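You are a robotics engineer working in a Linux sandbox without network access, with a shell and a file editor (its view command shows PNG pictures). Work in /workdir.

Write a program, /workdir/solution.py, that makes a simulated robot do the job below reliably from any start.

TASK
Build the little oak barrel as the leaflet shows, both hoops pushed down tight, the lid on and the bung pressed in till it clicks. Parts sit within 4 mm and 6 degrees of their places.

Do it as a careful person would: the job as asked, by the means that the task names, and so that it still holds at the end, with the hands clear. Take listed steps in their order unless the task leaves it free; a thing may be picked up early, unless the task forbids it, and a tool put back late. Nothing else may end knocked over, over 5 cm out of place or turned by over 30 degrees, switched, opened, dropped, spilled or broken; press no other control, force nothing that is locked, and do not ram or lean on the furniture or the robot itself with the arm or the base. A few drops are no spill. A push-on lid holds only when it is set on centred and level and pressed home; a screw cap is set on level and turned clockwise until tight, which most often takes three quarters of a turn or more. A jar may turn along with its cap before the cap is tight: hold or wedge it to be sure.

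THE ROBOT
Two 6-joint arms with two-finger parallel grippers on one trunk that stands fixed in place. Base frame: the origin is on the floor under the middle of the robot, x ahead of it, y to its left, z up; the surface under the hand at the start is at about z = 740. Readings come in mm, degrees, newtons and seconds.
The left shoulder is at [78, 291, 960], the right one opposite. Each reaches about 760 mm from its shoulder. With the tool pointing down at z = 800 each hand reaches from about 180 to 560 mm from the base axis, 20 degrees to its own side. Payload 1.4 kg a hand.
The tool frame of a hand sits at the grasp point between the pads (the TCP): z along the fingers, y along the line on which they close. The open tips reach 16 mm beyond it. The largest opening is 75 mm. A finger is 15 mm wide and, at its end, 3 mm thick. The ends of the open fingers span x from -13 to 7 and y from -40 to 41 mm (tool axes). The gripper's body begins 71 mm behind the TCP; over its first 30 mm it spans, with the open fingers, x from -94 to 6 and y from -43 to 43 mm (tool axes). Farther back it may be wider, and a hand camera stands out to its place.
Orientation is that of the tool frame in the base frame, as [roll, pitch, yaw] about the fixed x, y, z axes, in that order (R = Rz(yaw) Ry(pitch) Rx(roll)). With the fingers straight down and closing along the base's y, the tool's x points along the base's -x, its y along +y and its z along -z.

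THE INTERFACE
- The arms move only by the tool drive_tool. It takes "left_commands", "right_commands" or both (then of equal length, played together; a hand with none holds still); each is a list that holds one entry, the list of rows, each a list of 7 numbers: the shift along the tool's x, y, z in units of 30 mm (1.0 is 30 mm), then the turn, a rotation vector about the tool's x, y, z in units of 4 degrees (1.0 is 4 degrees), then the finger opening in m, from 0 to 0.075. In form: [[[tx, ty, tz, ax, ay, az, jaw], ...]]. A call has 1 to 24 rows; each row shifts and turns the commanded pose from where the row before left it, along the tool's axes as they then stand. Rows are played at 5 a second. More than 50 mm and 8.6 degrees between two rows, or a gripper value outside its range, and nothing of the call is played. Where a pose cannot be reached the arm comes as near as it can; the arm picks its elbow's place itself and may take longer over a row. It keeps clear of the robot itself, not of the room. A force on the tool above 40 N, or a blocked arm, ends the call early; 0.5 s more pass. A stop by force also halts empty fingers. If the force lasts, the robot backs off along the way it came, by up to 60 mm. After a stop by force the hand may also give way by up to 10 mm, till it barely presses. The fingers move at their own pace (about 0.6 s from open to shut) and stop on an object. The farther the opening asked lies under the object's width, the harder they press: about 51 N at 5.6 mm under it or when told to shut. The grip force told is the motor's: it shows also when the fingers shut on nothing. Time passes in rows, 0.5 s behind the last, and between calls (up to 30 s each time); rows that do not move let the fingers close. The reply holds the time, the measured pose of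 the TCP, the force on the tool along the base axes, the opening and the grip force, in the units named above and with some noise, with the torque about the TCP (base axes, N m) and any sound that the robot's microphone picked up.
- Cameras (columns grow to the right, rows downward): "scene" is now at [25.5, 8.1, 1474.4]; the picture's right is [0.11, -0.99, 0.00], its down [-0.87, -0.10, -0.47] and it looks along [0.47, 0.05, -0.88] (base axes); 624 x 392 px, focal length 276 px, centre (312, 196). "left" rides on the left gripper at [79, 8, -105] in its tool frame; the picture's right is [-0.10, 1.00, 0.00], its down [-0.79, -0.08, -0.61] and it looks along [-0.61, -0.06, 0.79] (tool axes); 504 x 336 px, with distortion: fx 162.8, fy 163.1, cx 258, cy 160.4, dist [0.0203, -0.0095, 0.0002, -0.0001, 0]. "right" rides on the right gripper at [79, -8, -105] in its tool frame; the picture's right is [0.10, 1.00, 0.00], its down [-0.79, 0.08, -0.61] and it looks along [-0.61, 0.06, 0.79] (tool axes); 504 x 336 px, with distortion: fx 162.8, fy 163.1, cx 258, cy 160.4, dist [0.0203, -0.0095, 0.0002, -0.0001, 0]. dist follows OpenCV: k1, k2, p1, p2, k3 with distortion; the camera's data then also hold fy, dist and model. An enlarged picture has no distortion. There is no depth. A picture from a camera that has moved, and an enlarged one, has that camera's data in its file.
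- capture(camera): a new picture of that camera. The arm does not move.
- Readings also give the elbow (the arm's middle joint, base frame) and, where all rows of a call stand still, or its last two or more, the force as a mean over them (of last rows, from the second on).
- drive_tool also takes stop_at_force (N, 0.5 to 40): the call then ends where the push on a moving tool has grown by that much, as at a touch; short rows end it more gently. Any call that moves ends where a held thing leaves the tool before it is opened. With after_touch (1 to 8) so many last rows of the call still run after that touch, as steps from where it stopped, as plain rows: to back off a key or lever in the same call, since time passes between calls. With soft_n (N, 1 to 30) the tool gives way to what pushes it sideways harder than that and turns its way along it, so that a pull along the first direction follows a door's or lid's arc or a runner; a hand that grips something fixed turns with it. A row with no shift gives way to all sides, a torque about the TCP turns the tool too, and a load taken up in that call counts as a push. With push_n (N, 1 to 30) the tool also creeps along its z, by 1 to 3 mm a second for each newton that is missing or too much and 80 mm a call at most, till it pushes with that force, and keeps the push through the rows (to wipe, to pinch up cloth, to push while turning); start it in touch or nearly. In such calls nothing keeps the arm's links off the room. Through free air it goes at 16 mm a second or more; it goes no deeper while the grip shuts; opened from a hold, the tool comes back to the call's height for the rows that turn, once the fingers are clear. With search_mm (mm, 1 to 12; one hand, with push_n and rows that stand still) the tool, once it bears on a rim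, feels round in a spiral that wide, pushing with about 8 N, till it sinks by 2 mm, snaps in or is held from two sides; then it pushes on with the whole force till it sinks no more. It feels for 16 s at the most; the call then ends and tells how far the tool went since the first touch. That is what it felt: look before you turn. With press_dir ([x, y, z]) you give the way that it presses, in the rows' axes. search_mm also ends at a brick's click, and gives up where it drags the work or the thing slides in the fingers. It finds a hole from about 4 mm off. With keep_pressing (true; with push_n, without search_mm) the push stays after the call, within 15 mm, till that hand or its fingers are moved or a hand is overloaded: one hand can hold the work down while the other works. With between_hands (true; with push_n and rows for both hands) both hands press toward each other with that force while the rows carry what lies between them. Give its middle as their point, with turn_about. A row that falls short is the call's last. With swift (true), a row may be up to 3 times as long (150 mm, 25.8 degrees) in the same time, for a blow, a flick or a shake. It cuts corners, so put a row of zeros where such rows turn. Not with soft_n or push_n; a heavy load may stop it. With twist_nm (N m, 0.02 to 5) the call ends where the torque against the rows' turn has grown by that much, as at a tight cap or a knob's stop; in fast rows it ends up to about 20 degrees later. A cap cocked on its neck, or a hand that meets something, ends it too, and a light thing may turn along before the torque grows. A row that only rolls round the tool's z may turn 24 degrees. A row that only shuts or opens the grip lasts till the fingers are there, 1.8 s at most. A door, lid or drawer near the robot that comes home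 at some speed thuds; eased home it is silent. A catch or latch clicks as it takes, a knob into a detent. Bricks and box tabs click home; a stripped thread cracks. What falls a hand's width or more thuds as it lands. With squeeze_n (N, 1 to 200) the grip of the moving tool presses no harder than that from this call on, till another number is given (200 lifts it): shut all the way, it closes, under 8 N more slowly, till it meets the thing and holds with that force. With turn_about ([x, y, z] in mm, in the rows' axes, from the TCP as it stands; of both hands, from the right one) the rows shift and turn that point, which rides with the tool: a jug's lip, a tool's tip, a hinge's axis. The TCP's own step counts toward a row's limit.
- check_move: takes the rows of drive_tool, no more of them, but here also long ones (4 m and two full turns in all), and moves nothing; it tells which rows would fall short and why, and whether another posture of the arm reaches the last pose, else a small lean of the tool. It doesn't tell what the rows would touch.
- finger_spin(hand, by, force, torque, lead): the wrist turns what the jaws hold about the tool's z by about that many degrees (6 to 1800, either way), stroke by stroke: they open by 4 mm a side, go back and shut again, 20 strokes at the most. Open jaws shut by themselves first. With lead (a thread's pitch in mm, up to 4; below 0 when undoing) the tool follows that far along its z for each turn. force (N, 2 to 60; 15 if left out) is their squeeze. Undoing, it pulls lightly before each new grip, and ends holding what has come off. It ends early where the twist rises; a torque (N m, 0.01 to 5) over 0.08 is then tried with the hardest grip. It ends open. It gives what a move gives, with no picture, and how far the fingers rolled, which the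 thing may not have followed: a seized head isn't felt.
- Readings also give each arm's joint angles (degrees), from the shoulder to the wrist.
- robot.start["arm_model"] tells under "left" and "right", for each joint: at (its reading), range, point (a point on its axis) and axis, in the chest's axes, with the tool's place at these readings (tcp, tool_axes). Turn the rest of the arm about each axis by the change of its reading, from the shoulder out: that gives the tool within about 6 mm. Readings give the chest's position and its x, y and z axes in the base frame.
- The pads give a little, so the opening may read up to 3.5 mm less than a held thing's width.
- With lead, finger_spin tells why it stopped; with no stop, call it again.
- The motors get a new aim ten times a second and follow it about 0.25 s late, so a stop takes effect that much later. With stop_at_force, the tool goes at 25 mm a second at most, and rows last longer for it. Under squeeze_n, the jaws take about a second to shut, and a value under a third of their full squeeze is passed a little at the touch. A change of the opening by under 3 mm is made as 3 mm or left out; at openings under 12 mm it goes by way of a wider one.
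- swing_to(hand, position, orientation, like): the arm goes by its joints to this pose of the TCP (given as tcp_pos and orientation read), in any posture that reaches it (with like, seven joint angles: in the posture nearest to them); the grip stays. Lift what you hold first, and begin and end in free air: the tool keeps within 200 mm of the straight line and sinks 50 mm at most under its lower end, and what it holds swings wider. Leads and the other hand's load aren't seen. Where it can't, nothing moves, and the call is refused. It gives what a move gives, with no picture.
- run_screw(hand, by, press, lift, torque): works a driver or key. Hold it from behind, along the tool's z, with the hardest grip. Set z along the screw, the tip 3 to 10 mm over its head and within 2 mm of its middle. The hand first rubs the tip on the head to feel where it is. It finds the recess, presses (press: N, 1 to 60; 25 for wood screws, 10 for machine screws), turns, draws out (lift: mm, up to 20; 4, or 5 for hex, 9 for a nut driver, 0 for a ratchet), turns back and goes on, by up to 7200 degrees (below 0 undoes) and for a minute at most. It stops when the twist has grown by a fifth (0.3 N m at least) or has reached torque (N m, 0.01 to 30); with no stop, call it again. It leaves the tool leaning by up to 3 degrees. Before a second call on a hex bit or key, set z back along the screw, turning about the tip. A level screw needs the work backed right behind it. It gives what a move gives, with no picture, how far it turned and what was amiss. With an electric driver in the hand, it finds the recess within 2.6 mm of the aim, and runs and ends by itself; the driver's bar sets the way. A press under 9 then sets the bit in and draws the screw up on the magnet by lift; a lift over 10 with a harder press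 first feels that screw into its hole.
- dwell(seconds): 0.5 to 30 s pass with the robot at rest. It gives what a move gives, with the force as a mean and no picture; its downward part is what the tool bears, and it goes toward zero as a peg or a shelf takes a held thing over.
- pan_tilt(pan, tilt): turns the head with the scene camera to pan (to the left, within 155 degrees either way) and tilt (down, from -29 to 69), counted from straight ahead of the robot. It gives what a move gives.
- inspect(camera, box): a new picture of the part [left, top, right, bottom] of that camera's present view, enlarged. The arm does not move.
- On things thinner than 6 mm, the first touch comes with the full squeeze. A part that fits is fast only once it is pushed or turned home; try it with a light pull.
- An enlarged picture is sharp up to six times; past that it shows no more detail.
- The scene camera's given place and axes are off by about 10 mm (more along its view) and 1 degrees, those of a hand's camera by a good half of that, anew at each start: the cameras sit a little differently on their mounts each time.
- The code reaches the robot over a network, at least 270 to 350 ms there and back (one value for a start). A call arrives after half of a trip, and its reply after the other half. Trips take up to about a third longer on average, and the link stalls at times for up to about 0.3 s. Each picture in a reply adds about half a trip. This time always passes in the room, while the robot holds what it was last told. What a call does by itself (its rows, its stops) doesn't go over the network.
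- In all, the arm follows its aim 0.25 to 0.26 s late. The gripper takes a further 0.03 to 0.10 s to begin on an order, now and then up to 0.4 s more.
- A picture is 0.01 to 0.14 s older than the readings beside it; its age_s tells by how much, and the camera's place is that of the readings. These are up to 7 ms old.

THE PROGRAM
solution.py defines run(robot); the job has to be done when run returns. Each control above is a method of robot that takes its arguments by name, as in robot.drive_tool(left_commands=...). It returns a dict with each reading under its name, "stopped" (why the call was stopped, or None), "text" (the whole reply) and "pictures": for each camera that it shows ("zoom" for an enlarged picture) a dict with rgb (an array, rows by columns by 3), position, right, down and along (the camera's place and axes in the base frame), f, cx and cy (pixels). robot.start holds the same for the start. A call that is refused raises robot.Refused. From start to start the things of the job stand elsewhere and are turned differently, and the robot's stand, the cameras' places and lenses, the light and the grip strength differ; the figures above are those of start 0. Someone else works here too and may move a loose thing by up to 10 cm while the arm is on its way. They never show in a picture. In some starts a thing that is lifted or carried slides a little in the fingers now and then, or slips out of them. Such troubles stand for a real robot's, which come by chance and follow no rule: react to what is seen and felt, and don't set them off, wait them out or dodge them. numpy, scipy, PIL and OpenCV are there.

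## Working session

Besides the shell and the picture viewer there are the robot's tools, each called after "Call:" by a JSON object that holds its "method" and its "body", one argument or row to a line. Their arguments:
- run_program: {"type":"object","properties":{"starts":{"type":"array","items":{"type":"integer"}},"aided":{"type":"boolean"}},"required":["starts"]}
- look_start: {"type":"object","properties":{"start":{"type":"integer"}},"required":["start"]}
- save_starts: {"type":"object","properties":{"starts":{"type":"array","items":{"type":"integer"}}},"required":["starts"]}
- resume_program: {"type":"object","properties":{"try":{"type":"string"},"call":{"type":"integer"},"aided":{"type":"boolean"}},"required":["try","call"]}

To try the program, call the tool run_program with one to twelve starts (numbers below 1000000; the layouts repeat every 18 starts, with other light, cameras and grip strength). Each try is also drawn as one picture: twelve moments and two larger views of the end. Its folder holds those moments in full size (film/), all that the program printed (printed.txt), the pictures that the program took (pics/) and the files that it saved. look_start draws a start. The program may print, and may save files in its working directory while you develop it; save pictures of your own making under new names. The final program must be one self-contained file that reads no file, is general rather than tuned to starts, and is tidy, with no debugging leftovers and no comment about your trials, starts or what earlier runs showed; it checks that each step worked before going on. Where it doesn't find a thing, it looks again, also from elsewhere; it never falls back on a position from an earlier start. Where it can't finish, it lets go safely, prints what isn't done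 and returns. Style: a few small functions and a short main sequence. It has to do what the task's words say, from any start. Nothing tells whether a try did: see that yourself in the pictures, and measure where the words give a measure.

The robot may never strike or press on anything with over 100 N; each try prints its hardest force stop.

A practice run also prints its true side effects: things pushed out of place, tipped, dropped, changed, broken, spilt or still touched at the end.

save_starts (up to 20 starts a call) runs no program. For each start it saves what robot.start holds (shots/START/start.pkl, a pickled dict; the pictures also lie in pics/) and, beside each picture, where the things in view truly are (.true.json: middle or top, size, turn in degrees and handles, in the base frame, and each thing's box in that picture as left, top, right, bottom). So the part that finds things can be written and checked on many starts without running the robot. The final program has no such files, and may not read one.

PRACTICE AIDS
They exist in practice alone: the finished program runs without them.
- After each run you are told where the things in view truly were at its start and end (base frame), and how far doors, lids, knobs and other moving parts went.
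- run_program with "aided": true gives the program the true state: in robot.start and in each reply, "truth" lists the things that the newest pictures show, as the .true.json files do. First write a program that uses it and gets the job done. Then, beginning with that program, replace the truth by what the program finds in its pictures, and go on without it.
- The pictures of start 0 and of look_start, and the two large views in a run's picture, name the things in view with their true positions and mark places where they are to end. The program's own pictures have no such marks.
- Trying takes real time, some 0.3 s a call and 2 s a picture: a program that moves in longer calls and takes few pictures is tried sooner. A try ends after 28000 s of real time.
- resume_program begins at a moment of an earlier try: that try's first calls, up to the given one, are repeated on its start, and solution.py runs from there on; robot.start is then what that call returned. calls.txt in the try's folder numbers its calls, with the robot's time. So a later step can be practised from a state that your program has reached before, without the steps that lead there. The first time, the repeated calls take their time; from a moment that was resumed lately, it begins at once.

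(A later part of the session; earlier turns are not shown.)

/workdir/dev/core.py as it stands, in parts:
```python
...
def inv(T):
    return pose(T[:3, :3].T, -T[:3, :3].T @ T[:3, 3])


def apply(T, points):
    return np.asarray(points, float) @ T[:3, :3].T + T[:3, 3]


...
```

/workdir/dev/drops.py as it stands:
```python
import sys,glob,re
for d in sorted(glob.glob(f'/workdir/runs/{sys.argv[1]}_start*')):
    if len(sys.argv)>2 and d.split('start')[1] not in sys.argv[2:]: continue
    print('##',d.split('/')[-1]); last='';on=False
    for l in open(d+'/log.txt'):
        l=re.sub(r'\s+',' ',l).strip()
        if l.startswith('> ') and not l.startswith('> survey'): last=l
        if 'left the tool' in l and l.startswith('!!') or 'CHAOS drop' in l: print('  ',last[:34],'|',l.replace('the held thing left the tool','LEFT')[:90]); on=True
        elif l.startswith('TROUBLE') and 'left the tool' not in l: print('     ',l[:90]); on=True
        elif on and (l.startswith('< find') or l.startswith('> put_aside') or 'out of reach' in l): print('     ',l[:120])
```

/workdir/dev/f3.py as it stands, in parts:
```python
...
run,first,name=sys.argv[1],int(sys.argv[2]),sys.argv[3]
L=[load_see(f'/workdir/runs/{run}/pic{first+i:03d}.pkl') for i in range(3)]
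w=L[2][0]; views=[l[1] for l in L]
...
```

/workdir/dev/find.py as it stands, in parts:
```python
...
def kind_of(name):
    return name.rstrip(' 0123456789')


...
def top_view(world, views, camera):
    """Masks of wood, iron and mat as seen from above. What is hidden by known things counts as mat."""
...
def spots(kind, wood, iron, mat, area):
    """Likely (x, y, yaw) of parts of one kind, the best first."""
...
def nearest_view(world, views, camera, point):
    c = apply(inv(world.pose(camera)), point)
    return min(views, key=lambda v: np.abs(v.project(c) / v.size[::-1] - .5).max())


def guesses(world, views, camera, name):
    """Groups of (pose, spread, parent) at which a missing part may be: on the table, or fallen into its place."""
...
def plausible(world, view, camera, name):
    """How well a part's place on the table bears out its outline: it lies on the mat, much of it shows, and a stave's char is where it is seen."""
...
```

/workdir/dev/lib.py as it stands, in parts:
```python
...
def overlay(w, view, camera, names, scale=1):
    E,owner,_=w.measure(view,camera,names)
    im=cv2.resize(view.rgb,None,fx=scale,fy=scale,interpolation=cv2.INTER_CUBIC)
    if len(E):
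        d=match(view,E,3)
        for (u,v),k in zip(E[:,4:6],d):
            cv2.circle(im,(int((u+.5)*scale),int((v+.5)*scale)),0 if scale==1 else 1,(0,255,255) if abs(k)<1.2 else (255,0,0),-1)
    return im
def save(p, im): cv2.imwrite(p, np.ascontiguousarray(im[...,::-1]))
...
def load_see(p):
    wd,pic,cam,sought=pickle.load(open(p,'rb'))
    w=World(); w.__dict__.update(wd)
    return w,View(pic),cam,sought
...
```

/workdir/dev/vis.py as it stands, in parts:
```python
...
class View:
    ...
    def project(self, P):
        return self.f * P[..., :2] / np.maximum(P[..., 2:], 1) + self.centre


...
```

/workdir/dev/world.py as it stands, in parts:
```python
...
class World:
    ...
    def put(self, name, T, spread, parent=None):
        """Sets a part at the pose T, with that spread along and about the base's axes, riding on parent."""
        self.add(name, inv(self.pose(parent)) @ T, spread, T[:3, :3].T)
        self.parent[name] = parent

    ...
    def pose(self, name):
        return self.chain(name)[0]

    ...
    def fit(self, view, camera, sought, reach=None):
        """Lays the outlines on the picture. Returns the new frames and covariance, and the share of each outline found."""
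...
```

Call:
{"method": "run_program", "body": {
  "starts": [18,19,20,21,22,23,24,25,26,27,28,29]
}}

```text
start 18: the program ran to its end; ended at 830 s after 487 calls; force stops 0; side effects: none; picture: runs/034_start18/film.png
truly, at the start (base frame, mm): barrel foot middle [521.0, 122.0, 752.0], turned 107.0 degrees; oak stave middle [401.0, -5.0, 751.0], turned -153.0 degrees; oak stave middle [416.0, -94.0, 751.0], turned -151.0 degrees; oak stave middle [432.0, -176.0, 751.0], turned -178.0 degrees; oak stave middle [344.0, -257.0, 751.0], turned 152.0 degrees; oak stave middle [378.0, 261.0, 751.0], turned -160.0 degrees; oak stave middle [381.0, 339.0, 751.0], turned -146.0 degrees; oak stave middle [393.0, 419.0, 751.0], turned 120.0 degrees; oak stave middle [417.0, 540.0, 751.0], turned 150.0 degrees; large hoop middle [560.0, 312.0, 748.0], turned 173.0 degrees; small hoop middle [626.0, 507.0, 748.0], turned 6.0 degrees; barrel lid middle [570.0, -55.0, 755.0], turned 2.0 degrees; cork bung middle [462.0, -398.0, 755.0], turned 97.0 degrees; folded teal t-shirt middle [453.0, -631.0, 771.0], turned -89.0 degrees; folded teal t-shirt middle [444.0, -628.0, 750.0], turned -91.0 degrees
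truly, at the end (base frame, mm): barrel foot middle [323.0, 16.0, 752.0], turned 114.0 degrees; oak stave middle [275.0, -5.0, 824.0], turned -155.0 degrees; oak stave middle [304.0, -33.0, 824.0], turned -111.0 degrees; oak stave middle [372.0, -2.0, 824.0], turned -21.0 degrees; oak stave middle [345.0, -32.0, 824.0], turned -66.0 degrees; oak stave middle [371.0, 38.0, 824.0], turned 25.0 degrees; oak stave middle [341.0, 66.0, 824.0], turned 70.0 degrees; oak stave middle [301.0, 64.0, 824.0], turned 115.0 degrees; oak stave middle [274.0, 35.0, 824.0], turned 160.0 degrees; large hoop middle [323.0, 16.0, 865.0], turned 123.0 degrees; small hoop middle [323.0, 16.0, 890.0], turned -135.0 degrees; barrel lid middle [324.0, 17.0, 912.0], turned -65.0 degrees; cork bung middle [324.0, 17.0, 917.0], turned -63.0 degrees; folded teal t-shirt middle [453.0, -631.0, 771.0], turned -89.0 degrees; folded teal t-shirt middle [444.0, -628.0, 750.0], turned -91.0 degrees
The barrel is built.

start 19: the program ran to its end; ended at 892 s after 509 calls; force stops 0; side effects: none; picture: runs/034_start19/film.png
truly, at the start (base frame, mm): barrel foot middle [377.0, -24.0, 752.0], turned -180.0 degrees; oak stave middle [284.0, -167.0, 751.0], turned -154.0 degrees; oak stave middle [243.0, -242.0, 751.0], turned -152.0 degrees; oak stave middle [249.0, -320.0, 751.0], turned -173.0 degrees; oak stave middle [319.0, -450.0, 751.0], turned 169.0 degrees; oak stave middle [291.0, 106.0, 751.0], turned -151.0 degrees; oak stave middle [267.0, 181.0, 751.0], turned -145.0 degrees; oak stave middle [278.0, 265.0, 751.0], turned 119.0 degrees; oak stave middle [282.0, 379.0, 751.0], turned 160.0 degrees; large hoop middle [476.0, 134.0, 748.0], turned 177.0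 degrees; small hoop middle [485.0, 294.0, 748.0], turned 168.0 degrees; barrel lid middle [458.0, -229.0, 755.0], turned -79.0 degrees; cork bung middle [567.0, -275.0, 755.0], turned 42.0 degrees; barrel leaflet middle [681.0, 3.0, 873.0], turned -88.0 degrees
truly, at the end (base frame, mm): barrel foot middle [327.0, -2.0, 752.0], turned -159.0 degrees; oak stave middle [375.0, -22.0, 824.0], turned -24.0 degrees; oak stave middle [346.0, -50.0, 824.0], turned -69.0 degrees; oak stave middle [306.0, -50.0, 824.0], turned -114.0 degrees; oak stave middle [278.0, -21.0, 824.0], turned -159.0 degrees; oak stave middle [279.0, 20.0, 824.0], turned 156.0 degrees; oak stave middle [376.0, 18.0, 824.0], turned 21.0 degrees; oak stave middle [348.0, 47.0, 824.0], turned 66.0 degrees; oak stave middle [308.0, 48.0, 824.0], turned 111.0 degrees; large hoop middle [327.0, -1.0, 865.0], turned -163.0 degrees; small hoop middle [327.0, -1.0, 890.0], turned 66.0 degrees; barrel lid middle [328.0, -2.0, 912.0], turned -25.0 degrees; cork bung middle [328.0, -2.0, 917.0], turned 52.0 degrees
Trying again: stopped in row 3 (left hand): the held thing left the tool; the commanded pose is now the measured one
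The barrel is built.

start 20: the program ran to its end; ended at 833 s after 461 calls; force stops 0; side effects: none; picture: runs/034_start20/film.png
truly, at the start (base frame, mm): barrel foot middle [478.0, -69.0, 752.0], turned -120.0 degrees; oak stave middle [376.0, -206.0, 751.0], turned -147.0 degrees; oak stave middle [374.0, -282.0, 751.0], turned -150.0 degrees; oak stave middle [354.0, -374.0, 751.0], turned 175.0 degrees; oak stave middle [350.0, -458.0, 751.0], turned 151.0 degrees; oak stave middle [332.0, 64.0, 751.0], turned -156.0 degrees; oak stave middle [303.0, 137.0, 751.0], turned -150.0 degrees; oak stave middle [329.0, 216.0, 751.0], turned 115.0 degrees; oak stave middle [336.0, 354.0, 751.0], turned -177.0 degrees; large hoop middle [507.0, 101.0, 748.0], turned 175.0 degrees; small hoop middle [579.0, 369.0, 748.0], turned 29.0 degrees; barrel lid middle [559.0, -344.0, 755.0], turned -119.0 degrees; cork bung middle [296.0, -545.0, 755.0], turned 109.0 degrees
truly, at the end (base frame, mm): barrel foot middle [333.0, -3.0, 752.0], turned -112.0 degrees; oak stave middle [381.0, -23.0, 824.0], turned -22.0 degrees; oak stave middle [353.0, -51.0, 824.0], turned -67.0 degrees; oak stave middle [313.0, -52.0, 824.0], turned -112.0 degrees; oak stave middle [284.0, -23.0, 824.0], turned -157.0 degrees; oak stave middle [312.0, 46.0, 824.0], turned 113.0 degrees; oak stave middle [381.0, 17.0, 824.0], turned 23.0 degrees; oak stave middle [353.0, 46.0, 824.0], turned 68.0 degrees; oak stave middle [284.0, 17.0, 824.0], turned 158.0 degrees; large hoop middle [333.0, -3.0, 865.0], turned -162.0 degrees; small hoop middle [333.0, -3.0, 890.0], turned -56.0 degrees; barrel lid middle [334.0, -3.0, 912.0], turned -67.0 degrees; cork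 bung middle [334.0, -3.0, 917.0], turned -52.0 degrees
The barrel is built.

start 21: the program ran to its end; ended at 825 s after 474 calls; force stops 0; side effects: none; picture: runs/034_start21/film.png
truly, at the start (base frame, mm): barrel foot middle [320.0, 93.0, 752.0], turned 86.0 degrees; oak stave middle [315.0, -59.0, 751.0], turned -148.0 degrees; oak stave middle [273.0, -153.0, 751.0], turned -151.0 degrees; oak stave middle [279.0, -235.0, 751.0], turned -170.0 degrees; oak stave middle [400.0, -355.0, 751.0], turned 152.0 degrees; oak stave middle [248.0, 211.0, 751.0], turned -144.0 degrees; oak stave middle [259.0, 297.0, 751.0], turned -141.0 degrees; oak stave middle [272.0, 377.0, 751.0], turned 122.0 degrees; oak stave middle [310.0, 480.0, 751.0], turned 147.0 degrees; large hoop middle [494.0, 151.0, 748.0], turned -172.0 degrees; small hoop middle [480.0, 362.0, 748.0], turned 10.0 degrees; barrel lid middle [516.0, -87.0, 755.0], turned 89.0 degrees; cork bung middle [426.0, -123.0, 755.0], turned 174.0 degrees
truly, at the end (base frame, mm): barrel foot middle [325.0, -4.0, 752.0], turned 67.0 degrees; oak stave middle [345.0, -53.0, 824.0], turned -68.0 degrees; oak stave middle [374.0, -24.0, 824.0], turned -23.0 degrees; oak stave middle [305.0, -52.0, 824.0], turned -113.0 degrees; oak stave middle [276.0, -24.0, 824.0], turned -158.0 degrees; oak stave middle [374.0, 16.0, 824.0], turned 22.0 degrees; oak stave middle [345.0, 45.0, 824.0], turned 67.0 degrees; oak stave middle [305.0, 45.0, 824.0], turned 112.0 degrees; oak stave middle [277.0, 17.0, 824.0], turned 157.0 degrees; large hoop middle [325.0, -4.0, 865.0], turned -152.0 degrees; small hoop middle [325.0, -4.0, 890.0], turned -89.0 degrees; barrel lid middle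 [326.0, -3.0, 912.0], turned 111.0 degrees; cork bung middle [326.0, -3.0, 917.0], turned -94.0 degrees; folded teal t-shirt middle [353.0, -681.0, 771.0], turned -89.0 degrees; folded teal t-shirt middle [344.0, -678.0, 750.0], turned -91.0 degrees
Trying again: the stave is not where it was
The barrel is built.

start 22: the program ran to its end; ended at 825 s after 479 calls; force stops 0; side effects: none; picture: runs/034_start22/film.png
truly, at the start (base frame, mm): barrel foot middle [315.0, -60.0, 752.0], turned 85.0 degrees; oak stave middle [338.0, -186.0, 751.0], turned -159.0 degrees; oak stave middle [300.0, -300.0, 751.0], turned -148.0 degrees; oak stave middle [310.0, -375.0, 751.0], turned -177.0 degrees; oak stave middle [384.0, -485.0, 751.0], turned 165.0 degrees; oak stave middle [309.0, 51.0, 751.0], turned -148.0 degrees; oak stave middle [362.0, 138.0, 751.0], turned -148.0 degrees; oak stave middle [338.0, 224.0, 751.0], turned 126.0 degrees; oak stave middle [327.0, 335.0, 751.0], turned 147.0 degrees; large hoop middle [534.0, 145.0, 748.0], turned -170.0 degrees; small hoop middle [541.0, 346.0, 748.0], turned 26.0 degrees; barrel lid middle [538.0, -135.0, 755.0], turned -42.0 degrees; cork bung middle [617.0, -365.0, 755.0], turned -24.0 degrees
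truly, at the end (base frame, mm): barrel foot middle [332.0, -6.0, 752.0], turned 67.0 degrees; oak stave middle [381.0, -26.0, 824.0], turned -23.0 degrees; oak stave middle [353.0, -55.0, 824.0], turned -68.0 degrees; oak stave middle [312.0, -55.0, 824.0], turned -113.0 degrees; oak stave middle [284.0, -26.0, 824.0], turned -158.0 degrees; oak stave middle [284.0, 14.0, 824.0], turned 157.0 degrees; oak stave middle [381.0, 14.0, 824.0], turned 22.0 degrees; oak stave middle [353.0, 42.0, 824.0], turned 67.0 degrees; oak stave middle [313.0, 43.0, 824.0], turned 112.0 degrees; large hoop middle [333.0, -6.0, 865.0], turned -162.0 degrees; small hoop middle [333.0, -6.0, 890.0], turned -72.0 degrees; barrel lid middle [333.0, -5.0, 912.0], turned -24.0 degrees; cork bung middle [333.0, -5.0, 917.0], turned -12.0 degrees
The barrel is built.

start 23: the program ran to its end; ended at 836 s after 485 calls; force stops 0; side effects: none; picture: runs/034_start23/film.png
truly, at the start (base frame, mm): barrel foot middle [449.0, -87.0, 752.0], turned -178.0 degrees; oak stave middle [375.0, -206.0, 751.0], turned -157.0 degrees; oak stave middle [342.0, -286.0, 751.0], turned -158.0 degrees; oak stave middle [332.0, -367.0, 751.0], turned -176.0 degrees; oak stave middle [422.0, -506.0, 751.0], turned 161.0 degrees; oak stave middle [390.0, 37.0, 751.0], turned -150.0 degrees; oak stave middle [312.0, 126.0, 751.0], turned -157.0 degrees; oak stave middle [320.0, 218.0, 751.0], turned 130.0 degrees; oak stave middle [337.0, 331.0, 751.0], turned 168.0 degrees; large hoop middle [516.0, 152.0, 748.0], turned 173.0 degrees; small hoop middle [530.0, 337.0, 748.0], turned -92.0 degrees; barrel lid middle [530.0, -255.0, 755.0], turned -86.0 degrees; cork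 bung middle [486.0, -419.0, 755.0], turned -123.0 degrees
truly, at the end (base frame, mm): barrel foot middle [329.0, 0.0, 752.0], turned -158.0 degrees; oak stave middle [378.0, -20.0, 824.0], turned -23.0 degrees; oak stave middle [350.0, -48.0, 824.0], turned -68.0 degrees; oak stave middle [309.0, -48.0, 824.0], turned -113.0 degrees; oak stave middle [281.0, -20.0, 824.0], turned -158.0 degrees; oak stave middle [281.0, 21.0, 824.0], turned 157.0 degrees; oak stave middle [378.0, 21.0, 824.0], turned 22.0 degrees; oak stave middle [350.0, 49.0, 824.0], turned 67.0 degrees; oak stave middle [309.0, 49.0, 824.0], turned 112.0 degrees; large hoop middle [329.0, 1.0, 865.0], turned -163.0 degrees; small hoop middle [329.0, 1.0, 890.0], turned 169.0 degrees; barrel lid middle [330.0, 1.0, 912.0], turned -23.0 degrees; cork bung middle [330.0, 1.0, 917.0], turned -54.0 degrees
Trying again: the stave is not where it was
The barrel is built.

start 24: the program ran to its end; ended at 946 s after 530 calls; force stops 0; side effects: none; picture: runs/034_start24/film.png
truly, at the start (base frame, mm): barrel foot middle [482.0, -7.0, 752.0], turned -50.0 degrees; oak stave middle [291.0, -164.0, 751.0], turned -161.0 degrees; oak stave middle [279.0, -243.0, 751.0], turned -153.0 degrees; oak stave middle [276.0, -328.0, 751.0], turned -176.0 degrees; oak stave middle [303.0, -419.0, 751.0], turned 141.0 degrees; oak stave middle [255.0, 83.0, 751.0], turned -133.0 degrees; oak stave middle [257.0, 195.0, 751.0], turned -151.0 degrees; oak stave middle [287.0, 275.0, 751.0], turned 121.0 degrees; oak stave middle [317.0, 377.0, 751.0], turned 178.0 degrees; large hoop middle [455.0, 160.0, 748.0], turned -180.0 degrees; small hoop middle [516.0, 372.0,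 748.0], turned -46.0 degrees; barrel lid middle [472.0, -227.0, 755.0], turned -134.0 degrees; cork bung middle [448.0, -358.0, 755.0], turned 57.0 degrees; barrel leaflet middle [703.0, -105.0, 873.0], turned -95.0 degrees
truly, at the end (base frame, mm): barrel foot middle [326.0, 4.0, 752.0], turned -67.0 degrees; oak stave middle [376.0, -15.0, 824.0], turned -22.0 degrees; oak stave middle [348.0, -44.0, 824.0], turned -67.0 degrees; oak stave middle [307.0, -44.0, 824.0], turned -112.0 degrees; oak stave middle [278.0, -16.0, 824.0], turned -157.0 degrees; oak stave middle [278.0, 24.0, 824.0], turned 158.0 degrees; oak stave middle [375.0, 25.0, 824.0], turned 23.0 degrees; oak stave middle [346.0, 53.0, 824.0], turned 68.0 degrees; oak stave middle [306.0, 53.0, 824.0], turned 113.0 degrees; large hoop middle [327.0, 5.0, 866.0], turned -157.0 degrees; small hoop middle [327.0, 5.0, 890.0], turned -146.0 degrees; barrel lid middle [328.0, 5.0, 912.0], turned -67.0 degrees; cork bung middle [328.0, 5.0, 917.0], turned -94.0 degrees
Trying again: stopped in row 5 (left hand): the held thing left the tool; the commanded pose is now the measured one
Trying again: stopped in row 6 (left hand): the held thing left the tool; the commanded pose is now the measured one
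The barrel is built.

start 25: the program ran to its end; ended at 849 s after 486 calls; force stops 0; side effects: none; picture: runs/034_start25/film.png
truly, at the start (base frame, mm): barrel foot middle [460.0, 101.0, 752.0], turned 88.0 degrees; oak stave middle [297.0, -58.0, 751.0], turned -147.0 degrees; oak stave middle [281.0, -140.0, 751.0], turned -155.0 degrees; oak stave middle [282.0, -227.0, 751.0], turned -172.0 degrees; oak stave middle [255.0, -346.0, 751.0], turned 151.0 degrees; oak stave middle [286.0, 171.0, 751.0], turned -144.0 degrees; oak stave middle [302.0, 275.0, 751.0], turned -144.0 degrees; oak stave middle [286.0, 358.0, 751.0], turned 121.0 degrees; oak stave middle [274.0, 498.0, 751.0], turned 138.0 degrees; large hoop middle [503.0, 280.0, 748.0], turned 150.0 degrees; small hoop middle [456.0, 530.0, 748.0], turned -68.0 degrees; barrel lid middle [473.0, -51.0, 755.0], turned 114.0 degrees; cork bung middle [313.0, 66.0, 755.0], turned 28.0 degrees; barrel leaflet middle [709.0, 109.0, 873.0], turned -90.0 degrees
truly, at the end (base frame, mm): barrel foot middle [315.0, 6.0, 752.0], turned 69.0 degrees; oak stave middle [337.0, -42.0, 824.0], turned -66.0 degrees; oak stave middle [364.0, -12.0, 824.0], turned -21.0 degrees; oak stave middle [297.0, -43.0, 824.0], turned -111.0 degrees; oak stave middle [267.0, -16.0, 824.0], turned -156.0 degrees; oak stave middle [363.0, 28.0, 824.0], turned 24.0 degrees; oak stave middle [334.0, 55.0, 824.0], turned 69.0 degrees; oak stave middle [294.0, 54.0, 824.0], turned 114.0 degrees; oak stave middle [266.0, 25.0, 824.0], turned 159.0 degrees; large hoop middle [315.0, 6.0, 865.0], turned 36.0 degrees; small hoop middle [315.0, 6.0, 890.0], turned -164.0 degrees; barrel lid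 middle [316.0, 7.0, 912.0], turned 114.0 degrees; cork bung middle [316.0, 7.0, 917.0], turned 53.0 degrees; folded teal t-shirt middle [353.0, -681.0, 771.0], turned -89.0 degrees; folded teal t-shirt middle [344.0, -678.0, 750.0], turned -91.0 degrees
The barrel is built.

start 26: the program ran to its end; ended at 867 s after 501 calls; force stops 0; side effects: none; picture: runs/034_start26/film.png
truly, at the start (base frame, mm): barrel foot middle [386.0, -11.0, 752.0], turned -119.0 degrees; oak stave middle [318.0, -146.0, 751.0], turned -155.0 degrees; oak stave middle [347.0, -237.0, 751.0], turned -155.0 degrees; oak stave middle [396.0, -322.0, 751.0], turned -179.0 degrees; oak stave middle [386.0, -420.0, 751.0], turned 169.0 degrees; oak stave middle [329.0, 113.0, 751.0], turned -151.0 degrees; oak stave middle [318.0, 202.0, 751.0], turned -149.0 degrees; oak stave middle [343.0, 280.0, 751.0], turned 118.0 degrees; oak stave middle [352.0, 392.0, 751.0], turned 137.0 degrees; large hoop middle [514.0, 159.0, 748.0], turned -180.0 degrees; small hoop middle [602.0, 370.0, 748.0], turned -40.0 degrees; barrel lid middle [519.0, -176.0, 755.0], turned -163.0 degrees; barrel leaflet middle [709.0, -75.0, 873.0], turned -90.0 degrees
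truly, at the end (base frame, mm): barrel foot middle [326.0, 5.0, 752.0], turned -112.0 degrees; oak stave middle [375.0, -15.0, 824.0], turned -22.0 degrees; oak stave middle [347.0, -44.0, 824.0], turned -67.0 degrees; oak stave middle [307.0, -44.0, 824.0], turned -112.0 degrees; oak stave middle [278.0, -16.0, 824.0], turned -157.0 degrees; oak stave middle [306.0, 53.0, 824.0], turned 113.0 degrees; oak stave middle [375.0, 25.0, 824.0], turned 23.0 degrees; oak stave middle [346.0, 53.0, 824.0], turned 68.0 degrees; oak stave middle [277.0, 24.0, 824.0], turned 158.0 degrees; large hoop middle [326.0, 5.0, 866.0], turned -155.0 degrees; small hoop middle [326.0, 5.0, 890.0], turned -79.0 degrees; barrel lid middle [328.0, 5.0, 912.0], turned 158.0 degrees; cork bung middle [328.0, 5.0, 917.0], turned 153.0 degrees
Trying again: stopped in row 9 (right hand): the held thing left the tool; the commanded pose is now the measured one
The barrel is built.

start 27: the program ran to its end; ended at 911 s after 524 calls; force stops 0; side effects: none; picture: runs/034_start27/film.png
truly, at the start (base frame, mm): barrel foot middle [451.0, 32.0, 752.0], turned 135.0 degrees; oak stave middle [388.0, -96.0, 751.0], turned -151.0 degrees; oak stave middle [270.0, -180.0, 751.0], turned -143.0 degrees; oak stave middle [278.0, -277.0, 751.0], turned -172.0 degrees; oak stave middle [285.0, -399.0, 751.0], turned 131.0 degrees; oak stave middle [261.0, 118.0, 751.0], turned -146.0 degrees; oak stave middle [243.0, 199.0, 751.0], turned -150.0 degrees; oak stave middle [277.0, 290.0, 751.0], turned 133.0 degrees; oak stave middle [263.0, 443.0, 751.0], turned 168.0 degrees; large hoop middle [453.0, 208.0, 748.0], turned 174.0 degrees; small hoop middle [449.0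, 376.0, 748.0], turned -88.0 degrees; barrel lid middle [436.0, -217.0, 755.0], turned -87.0 degrees; cork bung middle [554.0, -346.0, 755.0], turned 94.0 degrees; barrel leaflet middle [666.0, 57.0, 873.0], turned -89.0 degrees
truly, at the end (base frame, mm): barrel foot middle [331.0, -7.0, 752.0], turned 157.0 degrees; oak stave middle [311.0, -55.0, 824.0], turned -112.0 degrees; oak stave middle [379.0, -27.0, 824.0], turned -23.0 degrees; oak stave middle [351.0, -55.0, 824.0], turned -68.0 degrees; oak stave middle [282.0, -27.0, 824.0], turned -157.0 degrees; oak stave middle [282.0, 13.0, 824.0], turned 158.0 degrees; oak stave middle [379.0, 13.0, 824.0], turned 22.0 degrees; oak stave middle [351.0, 42.0, 824.0], turned 68.0 degrees; oak stave middle [310.0, 42.0, 824.0], turned 113.0 degrees; large hoop middle [331.0, -7.0, 865.0], turned -163.0 degrees; small hoop middle [331.0, -7.0, 890.0], turned 173.0 degrees; barrel lid middle [331.0, -7.0, 912.0], turned -23.0 degrees; cork bung middle [331.0, -7.0, 917.0], turned 142.0 degrees; folded teal t-shirt middle [353.0, -731.0, 771.0], turned -89.0 degrees; folded teal t-shirt middle [344.0, -728.0, 750.0], turned -91.0 degrees
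Trying again: stopped in row 5 (left hand): the held thing left the tool; the commanded pose is now the measured one
Trying again: the stave is not where it was
The barrel is built.

start 28: the program ran to its end; ended at 954 s after 545 calls; force stops 0; side effects: none; picture: runs/034_start28/film.png
truly, at the start (base frame, mm): barrel foot middle [453.0, 156.0, 752.0], turned -108.0 degrees; oak stave middle [283.0, 11.0, 751.0], turned -169.0 degrees; oak stave middle [293.0, -87.0, 751.0], turned -152.0 degrees; oak stave middle [268.0, -178.0, 751.0], turned -166.0 degrees; oak stave middle [292.0, -304.0, 751.0], turned 150.0 degrees; oak stave middle [277.0, 241.0, 751.0], turned -158.0 degrees; oak stave middle [261.0, 339.0, 751.0], turned -136.0 degrees; oak stave middle [275.0, 423.0, 751.0], turned 122.0 degrees; oak stave middle [259.0, 515.0, 751.0], turned 172.0 degrees; large hoop middle [493.0, 313.0, 748.0], turned -180.0 degrees; small hoop middle [464.0, 490.0, 748.0], turned 175.0 degrees; barrel lid middle [455.0, -18.0, 755.0], turned -95.0 degrees; cork bung middle [407.0, -190.0, 755.0], turned 13.0 degrees
truly, at the end (base frame, mm): barrel foot middle [324.0, -5.0, 752.0], turned -112.0 degrees; oak stave middle [275.0, -25.0, 824.0], turned -157.0 degrees; oak stave middle [344.0, -53.0, 824.0], turned -67.0 degrees; oak stave middle [373.0, -25.0, 824.0], turned -22.0 degrees; oak stave middle [304.0, -54.0, 824.0], turned -112.0 degrees; oak stave middle [372.0, 15.0, 824.0], turned 23.0 degrees; oak stave middle [344.0, 44.0, 824.0], turned 68.0 degrees; oak stave middle [304.0, 44.0, 824.0], turned 113.0 degrees; oak stave middle [275.0, 15.0, 824.0], turned 158.0 degrees; large hoop middle [324.0, -5.0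, 866.0], turned 67.0 degrees; small hoop middle [324.0, -5.0, 890.0], turned 78.0 degrees; barrel lid middle [325.0, -4.0, 912.0], turned -67.0 degrees; cork bung middle [325.0, -4.0, 917.0], turned 37.0 degrees; folded teal t-shirt middle [353.0, -631.0, 771.0], turned -89.0 degrees; folded teal t-shirt middle [345.0, -627.0, 750.0], turned -91.0 degrees
Trying again: stopped in row 15 (left hand): the held thing left the tool; the commanded pose is now the measured one
The barrel is built.

start 29: the program ran to its end; ended at 872 s after 506 calls; force stops 0; side effects: none; picture: runs/034_start29/film.png
truly, at the start (base frame, mm): barrel foot middle [291.0, 53.0, 752.0], turned -92.0 degrees; oak stave middle [246.0, -75.0, 751.0], turned -144.0 degrees; oak stave middle [318.0, -183.0, 751.0], turned -148.0 degrees; oak stave middle [295.0, -274.0, 751.0], turned -179.0 degrees; oak stave middle [328.0, -393.0, 751.0], turned 136.0 degrees; oak stave middle [258.0, 158.0, 751.0], turned -151.0 degrees; oak stave middle [268.0, 227.0, 751.0], turned -148.0 degrees; oak stave middle [334.0, 317.0, 751.0], turned 120.0 degrees; oak stave middle [315.0, 400.0, 751.0], turned 166.0 degrees; large hoop middle [453.0, 175.0, 748.0], turned 99.0 degrees; small hoop middle [537.0, 475.0, 748.0], turned -142.0 degrees; barrel lid middle [448.0, -52.0, 755.0], turned 54.0 degrees; cork bung middle [481.0, -234.0, 755.0], turned 142.0 degrees; barrel leaflet middle [645.0, 112.0, 873.0], turned -90.0 degrees
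truly, at the end (base frame, mm): barrel foot middle [330.0, 8.0, 752.0], turned -112.0 degrees; oak stave middle [379.0, -11.0, 824.0], turned -22.0 degrees; oak stave middle [351.0, -40.0, 824.0], turned -67.0 degrees; oak stave middle [311.0, -41.0, 824.0], turned -112.0 degrees; oak stave middle [282.0, -12.0, 824.0], turned -157.0 degrees; oak stave middle [379.0, 29.0, 824.0], turned 23.0 degrees; oak stave middle [350.0, 57.0, 824.0], turned 68.0 degrees; oak stave middle [310.0, 57.0, 824.0], turned 113.0 degrees; oak stave middle [282.0, 28.0, 824.0], turned 158.0 degrees; large hoop middle [330.0, 8.0, 865.0], turned 123.0 degrees; small hoop middle [330.0, 8.0, 890.0], turned 123.0 degrees; barrel lid middle [331.0, 10.0, 912.0], turned 113.0 degrees; cork bung middle [331.0, 10.0, 917.0], turned 163.0 degrees; barrel leaflet middle [645.0, 112.0, 873.0], turned -90.0 degrees; folded teal t-shirt middle [353.0, -731.0, 771.0], turned -89.0 degrees
The barrel is built.
```

View /workdir/runs/034_start24/film.png

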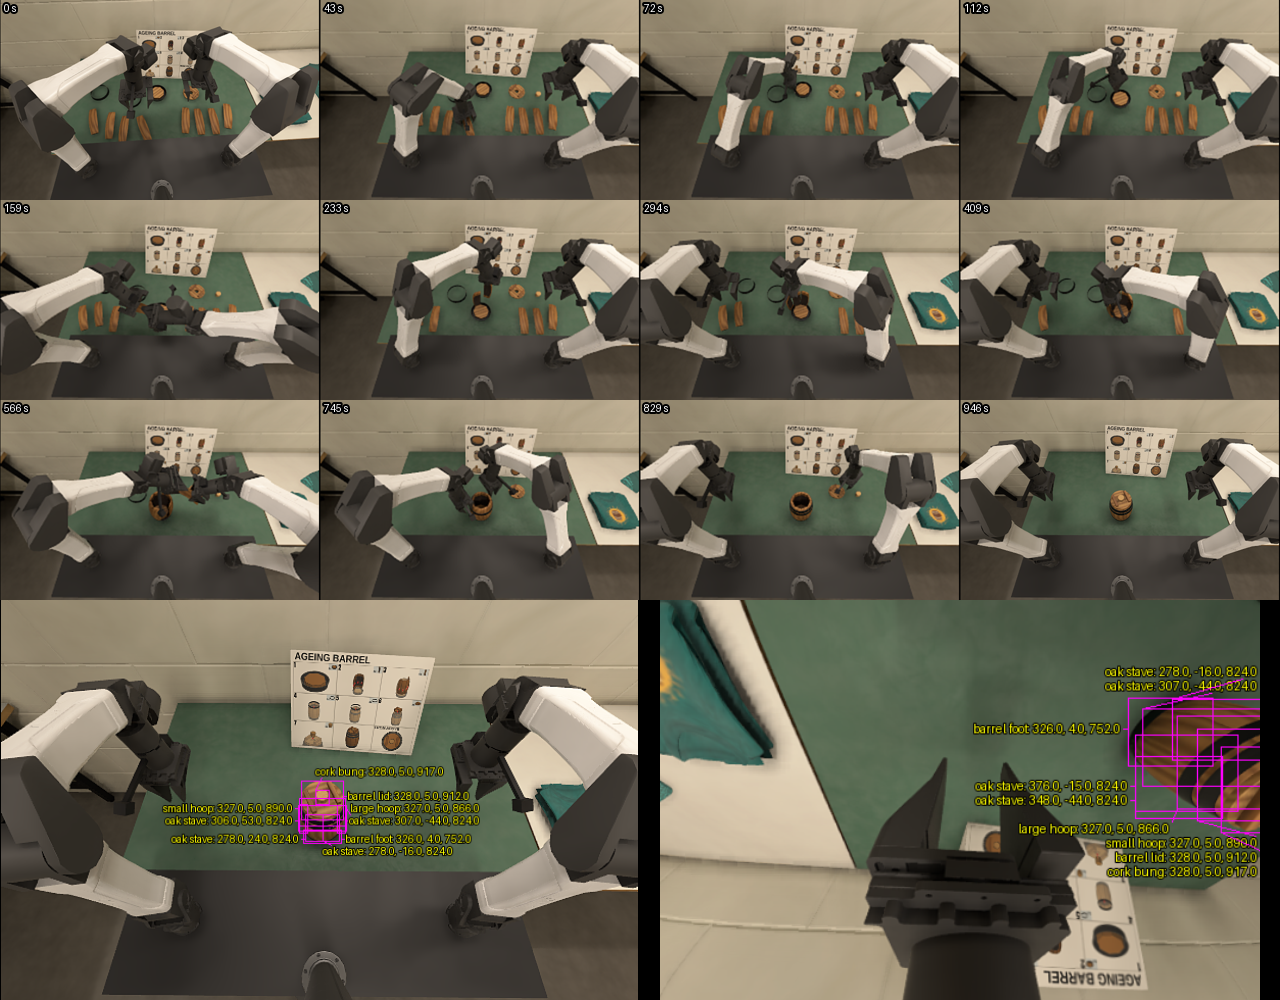

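```bash
cd /workdir/dev; python3 drops.py 034; cp ../solution.py old/v033/solution_dev.py; df -h /workdir | tail -1
```

```text
## 034_start18
## 034_start19
   > hand_over stave 2 | !! [126] stopped in row 3 (left hand): LEFT
      < find scene stave 2 0.99 None [283.8 246. 751.3] x [-0. -0. 1.] z [-1. 0.1 0. ]
## 034_start20
## 034_start21
      TROUBLE [20] the stave is not where it was
      > put_aside stave 0
## 034_start22
## 034_start23
      TROUBLE [54] the stave is not where it was
## 034_start24
   > put_down foot [330. 0. 740.] | !! [42] stopped in row 5 (left hand): LEFT
      < find scene foot 0.59 None [377.9 1.2 740. ] x [ 0.9 0.4 -0. ] z [ 0. -0. 1.]
   > take large hoop 22.0 left [59. 3 | !! [343] stopped in row 6 (left hand): LEFT
      < find scene large hoop 0.93 None [486.1 154.7 739.9] x [ 1. 0. -0.] z [0. 0. 1.]
## 034_start25
## 034_start26
   > hand_over stave 1 | !! [225] stopped in row 9 (right hand): LEFT
      < find scene stave 1 0.98 None [ 410.9 -261.4 751.2] x [0. 0. 1.] z [-1. -0.3 0. ]
## 034_start27
   > take stave 2 21.0 left [9. 0. 1. | !! [140] stopped in row 5 (left hand): LEFT
      < find scene stave 2 0.98 None [272.4 292.2 751.2] x [ 0. -0. 1.] z [-1. -0.2 -0. ]
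      TROUBLE [331] the stave is not where it was
## 034_start28
   > hand_over stave 6 | !! [224] heard: thud / stopped in row 15 (left hand): LEFT
      < find scene stave 6 0.96 None [274.4 163.9 751. ] x [ 0. 0. -1.] z [ 0.4 -0.9 -0. ]
## 034_start29
/dev/vda        252G   13G   69G  16% /
```

```bash
cd /workdir/dev; grep -A14 "TROUBLE \[42\]" ../runs/034_start24/log.txt | cut -c1-160; cat > f6.py <<'PY'
import sys
exec(open('lib.py').read())
class Trouble(Exception): pass
run,first,name=sys.argv[1],int(sys.argv[2]),sys.argv[3]
L=[load_see(f'/workdir/runs/{run}/pic{first+i:03d}.pkl') for i in range(3)]
w=L[2][0]; views=[l[1] for l in L]; cam='scene'
w.parent.pop(name,None)
print(spots(kind_of(name),*top_view(w,views,'scene'),w.mat))
ims=[]
for group in list(guesses(w,views,cam,name)):
    for T,spread,parent in group:
        v=nearest_view(w,views,cam,T[:3,3])
        w.put(name,T,spread,parent)
        local,P,share=w.fit(v,cam,[name],10)
        w.local[name]=local[name]
        print(share, round(plausible(w,v,cam,name),2), w.pose(name)[:3,3], w.pose(name)[:3,2])
        im=overlay(w,v,cam,[name],3); u=(3*v.project(apply(inv(w.pose(cam)),w.pose(name)[:3,3]))).astype(int)
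        ims.append(np.pad(im,((200,200),(200,200),(0,0)))[u[1]:u[1]+400,u[0]:u[0]+400])
save('/tmp/a.png',np.hstack(ims[:3]))
PY
ls ../runs/034_start24/pic0[45]*; python3 f6.py 034_start24 $(ls ../runs/034_start24/pic0[45]* | sed -n 2p | sed -E 's/.*pic0*([0-9]+).pkl/\1/') foot
```

```text
TROUBLE [42] stopped in row 5 (left hand): the held thing left the tool; the commanded pose is now the measured one
    [43] left [352.9  52.6 821.3] short  F [0.3, -0.1, -0.5] gap 0.0
    [44] left [353.   52.7 821.3] short  F [0.2, 0.1, 0.7] gap 16.0
> survey
  [53] scene: s4 100, s5 100, s7 98, bung 90
  [53] scene: small 91, s0 100, s2 100, s6 100
  [53] scene: lid 97, large 87, s1 100, s3 84
< find scene foot 0.59 None [377.9   1.2 740. ] x [ 0.9  0.4 -0. ] z [ 0. -0.  1.]
== foot [54] t=98.5
> take foot 21.9 left [60.  3. 28.]
  [56] left camera: s1 54, foot 77, left 83
  [58] left camera: s1 62, s5 100, foot 69, left 75
    [59] left [431.3  28.7 767.2] short [-0.1 -0.9 -0.1] F [-3.9, 1.4, 1.2] gap 16.0
    [60] left [430.7  28.9 766.2] short  F [1.2, -0.5, 1.6] gap 2.7
  [62] left camera: lid 62, s1 98, s4 96, s5 88, s7 90, foot 79
../runs/034_start24/pic050.pkl
../runs/034_start24/pic051.pkl
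../runs/034_start24/pic052.pkl
../runs/034_start24/pic053.pkl
[(np.float64(380.0), np.float64(0.0), 0)]
{'foot': np.float64(0.5259938837920489)} 1 [377.33   1.57 739.98] [ 0. -0.  1.]
{'foot': np.float64(0.5950155763239875)} 1 [377.41   1.21 739.96] [ 0. -0.  1.]
{'foot': np.float64(0.5876923076923077)} 1 [377.49   1.28 739.96] [ 0. -0.  1.]
```

View /tmp/a.png

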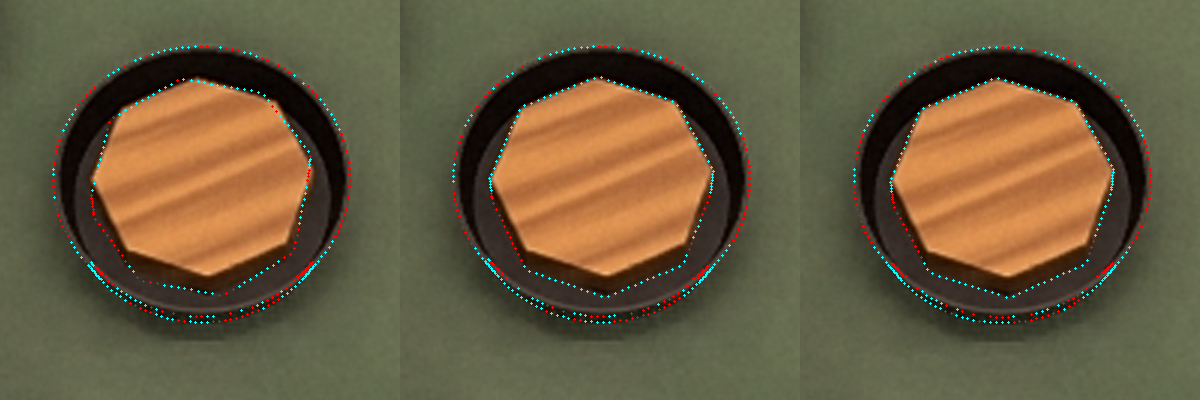

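```bash
cd /workdir/dev; for d in ../runs/034_start*; do echo -n "${d: -2} "; grep -m13 "^< find" $d/log.txt | sed -E 's/< find [a-z]+ (camera )?([a-z]+)( hoop| [0-9])? ([0-9.]+).*/\4/' | tr '\n' ' '; python3 - $d <<'PY'
import sys,glob,pickle,numpy as np
exec(open('lib.py').read())
w,v,_,_=load_see(sorted(glob.glob(sys.argv[1]+'/pic*.pkl'))[3])
m=v.tone<-.1
print(np.median(v.rgb[m],0), np.median(v.red[m]).round(1), np.median(v.tone[m]).round(2))
PY
done
```

```text
18 0.80 0.98 0.91 0.93 0.98 0.98 0.98 0.99 0.98 0.98 0.97 0.97 0.88 [112. 132. 101.] -25.5 -0.2
19 0.86 0.94 0.88 0.90 0.99 0.98 0.98 0.99 0.98 0.88 0.98 0.89 0.84 [70. 88. 70.] -18.0 -0.2
20 0.73 0.84 0.91 0.89 0.99 0.99 0.98 0.98 0.98 0.98 0.98 0.97 0.92 [ 95. 121.  99.] -24.1 -0.2
21 0.81 0.85 0.89 0.89 0.99 0.99 0.81 0.98 0.98 0.98 0.73 0.98 0.90 [ 86. 109.  85.] -21.8 -0.2
22 0.86 0.85 0.92 0.86 0.99 0.99 0.99 0.99 0.98 0.97 0.99 0.96 0.87 [ 91. 115.  92.] -23.0 -0.2
23 0.85 0.92 0.92 0.90 0.99 0.99 0.99 0.98 0.99 0.99 0.98 0.90 0.88 [101. 123.  95.] -24.3 -0.2
24 0.73 0.90 0.91 0.93 0.82 0.99 0.99 0.80 0.99 0.99 0.99 0.99 0.88 [ 94. 100.  72.] -13.3 -0.13
25 0.74 0.89 0.87 0.87 0.99 0.98 0.98 0.99 0.98 0.82 0.99 0.98 0.92 [103. 128. 101.] -25.1 -0.2
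26 0.80 0.84 0.88 0.87 0.98 0.96 0.98 0.99 0.98 0.98 0.97 0.97 0.87 [76. 98. 82.] -19.9 -0.2
27 0.81 0.91 0.83 0.83 0.99 0.83 0.98 0.96 0.98 0.98 0.86 0.80 0.92 [64. 86. 66.] -18.0 -0.2
28 0.81 0.91 0.90 0.90 0.99 0.98 0.84 0.96 0.99 0.97 0.98 0.90 0.94 [77. 96. 76.] -19.4 -0.2
29 0.80 0.87 0.89 0.89 0.99 0.97 0.98 0.97 0.98 0.80 0.98 0.80 0.89 [ 92. 112.  86.] -22.0 -0.2
```

Call:
{"method": "save_starts", "body": {
  "starts": [1000,1001,1002,1003,1004,1005,1006,1007,1008,1009,1010,1011,1012,1013,1014,1015,1016,1017,1018,1019]
}}

```text
shots/1000: start.pkl, pics/000_scene.true.json, pics/000_right.true.json, pics/000_left.true.json
shots/1001: start.pkl, pics/000_scene.true.json, pics/000_right.true.json, pics/000_left.true.json
shots/1002: start.pkl, pics/000_scene.true.json, pics/000_right.true.json, pics/000_left.true.json
shots/1003: start.pkl, pics/000_scene.true.json, pics/000_right.true.json, pics/000_left.true.json
shots/1004: start.pkl, pics/000_scene.true.json, pics/000_right.true.json, pics/000_left.true.json
shots/1005: start.pkl, pics/000_scene.true.json, pics/000_right.true.json, pics/000_left.true.json
shots/1006: start.pkl, pics/000_scene.true.json, pics/000_right.true.json, pics/000_left.true.json
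shots/1007: start.pkl, pics/000_scene.true.json, pics/000_right.true.json, pics/000_left.true.json
shots/1008: start.pkl, pics/000_scene.true.json, pics/000_right.true.json, pics/000_left.true.json
shots/1009: start.pkl, pics/000_scene.true.json, pics/000_right.true.json, pics/000_left.true.json
shots/1010: start.pkl, pics/000_scene.true.json, pics/000_right.true.json, pics/000_left.true.json
shots/1011: start.pkl, pics/000_scene.true.json, pics/000_right.true.json, pics/000_left.true.json
shots/1012: start.pkl, pics/000_scene.true.json, pics/000_right.true.json, pics/000_left.true.json
shots/1013: start.pkl, pics/000_scene.true.json, pics/000_right.true.json, pics/000_left.true.json
shots/1014: start.pkl, pics/000_scene.true.json, pics/000_right.true.json, pics/000_left.true.json
shots/1015: start.pkl, pics/000_scene.true.json, pics/000_right.true.json, pics/000_left.true.json
shots/1016: start.pkl, pics/000_scene.true.json, pics/000_right.true.json, pics/000_left.true.json
shots/1017: start.pkl, pics/000_scene.true.json, pics/000_right.true.json, pics/000_left.true.json
shots/1018: start.pkl, pics/000_scene.true.json, pics/000_right.true.json, pics/000_left.true.json
shots/1019: start.pkl, pics/000_scene.true.json, pics/000_right.true.json, pics/000_left.true.json
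```

Call:
{"method": "save_starts", "body": {
  "starts": [1020,1021,1022,1023,1024,1025,1026,1027,1028,1029,1030,1031,1032,1033,1034,1035,1036,1037,1038,1039]
}}

```text
shots/1020: start.pkl, pics/000_scene.true.json, pics/000_right.true.json, pics/000_left.true.json
shots/1021: start.pkl, pics/000_scene.true.json, pics/000_right.true.json, pics/000_left.true.json
shots/1022: start.pkl, pics/000_scene.true.json, pics/000_right.true.json, pics/000_left.true.json
shots/1023: start.pkl, pics/000_scene.true.json, pics/000_right.true.json, pics/000_left.true.json
shots/1024: start.pkl, pics/000_scene.true.json, pics/000_right.true.json, pics/000_left.true.json
shots/1025: start.pkl, pics/000_scene.true.json, pics/000_right.true.json, pics/000_left.true.json
shots/1026: start.pkl, pics/000_scene.true.json, pics/000_right.true.json, pics/000_left.true.json
shots/1027: start.pkl, pics/000_scene.true.json, pics/000_right.true.json, pics/000_left.true.json
shots/1028: start.pkl, pics/000_scene.true.json, pics/000_right.true.json, pics/000_left.true.json
shots/1029: start.pkl, pics/000_scene.true.json, pics/000_right.true.json, pics/000_left.true.json
shots/1030: start.pkl, pics/000_scene.true.json, pics/000_right.true.json, pics/000_left.true.json
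shots/1031: start.pkl, pics/000_scene.true.json, pics/000_right.true.json, pics/000_left.true.json
shots/1032: start.pkl, pics/000_scene.true.json, pics/000_right.true.json, pics/000_left.true.json
shots/1033: start.pkl, pics/000_scene.true.json, pics/000_right.true.json, pics/000_left.true.json
shots/1034: start.pkl, pics/000_scene.true.json, pics/000_right.true.json, pics/000_left.true.json
shots/1035: start.pkl, pics/000_scene.true.json, pics/000_right.true.json, pics/000_left.true.json
shots/1036: start.pkl, pics/000_scene.true.json, pics/000_right.true.json, pics/000_left.true.json
shots/1037: start.pkl, pics/000_scene.true.json, pics/000_right.true.json, pics/000_left.true.json
shots/1038: start.pkl, pics/000_scene.true.json, pics/000_right.true.json, pics/000_left.true.json
shots/1039: start.pkl, pics/000_scene.true.json, pics/000_right.true.json, pics/000_left.true.json
```

Call:
{"method": "save_starts", "body": {
  "starts": [1040,1041,1042,1043,1044,1045,1046,1047,1048,1049,1050,1051,1052,1053,1054,1055,1056,1057,1058,24]
}}

```text
shots/1040: start.pkl, pics/000_scene.true.json, pics/000_right.true.json, pics/000_left.true.json
shots/1041: start.pkl, pics/000_scene.true.json, pics/000_right.true.json, pics/000_left.true.json
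shots/1042: start.pkl, pics/000_scene.true.json, pics/000_right.true.json, pics/000_left.true.json
shots/1043: start.pkl, pics/000_scene.true.json, pics/000_right.true.json, pics/000_left.true.json
shots/1044: start.pkl, pics/000_scene.true.json, pics/000_right.true.json, pics/000_left.true.json
shots/1045: start.pkl, pics/000_scene.true.json, pics/000_right.true.json, pics/000_left.true.json
shots/1046: start.pkl, pics/000_scene.true.json, pics/000_right.true.json, pics/000_left.true.json
shots/1047: start.pkl, pics/000_scene.true.json, pics/000_right.true.json, pics/000_left.true.json
shots/1048: start.pkl, pics/000_scene.true.json, pics/000_right.true.json, pics/000_left.true.json
shots/1049: start.pkl, pics/000_scene.true.json, pics/000_right.true.json, pics/000_left.true.json
shots/1050: start.pkl, pics/000_scene.true.json, pics/000_right.true.json, pics/000_left.true.json
shots/1051: start.pkl, pics/000_scene.true.json, pics/000_right.true.json, pics/000_left.true.json
shots/1052: start.pkl, pics/000_scene.true.json, pics/000_right.true.json, pics/000_left.true.json
shots/1053: start.pkl, pics/000_scene.true.json, pics/000_right.true.json, pics/000_left.true.json
shots/1054: start.pkl, pics/000_scene.true.json, pics/000_right.true.json, pics/000_left.true.json
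shots/1055: start.pkl, pics/000_scene.true.json, pics/000_right.true.json, pics/000_left.true.json
shots/1056: start.pkl, pics/000_scene.true.json, pics/000_right.true.json, pics/000_left.true.json
shots/1057: start.pkl, pics/000_scene.true.json, pics/000_right.true.json, pics/000_left.true.json
shots/1058: start.pkl, pics/000_scene.true.json, pics/000_right.true.json, pics/000_left.true.json
shots/24: start.pkl, pics/000_scene.true.json, pics/000_right.true.json, pics/000_left.true.json
```

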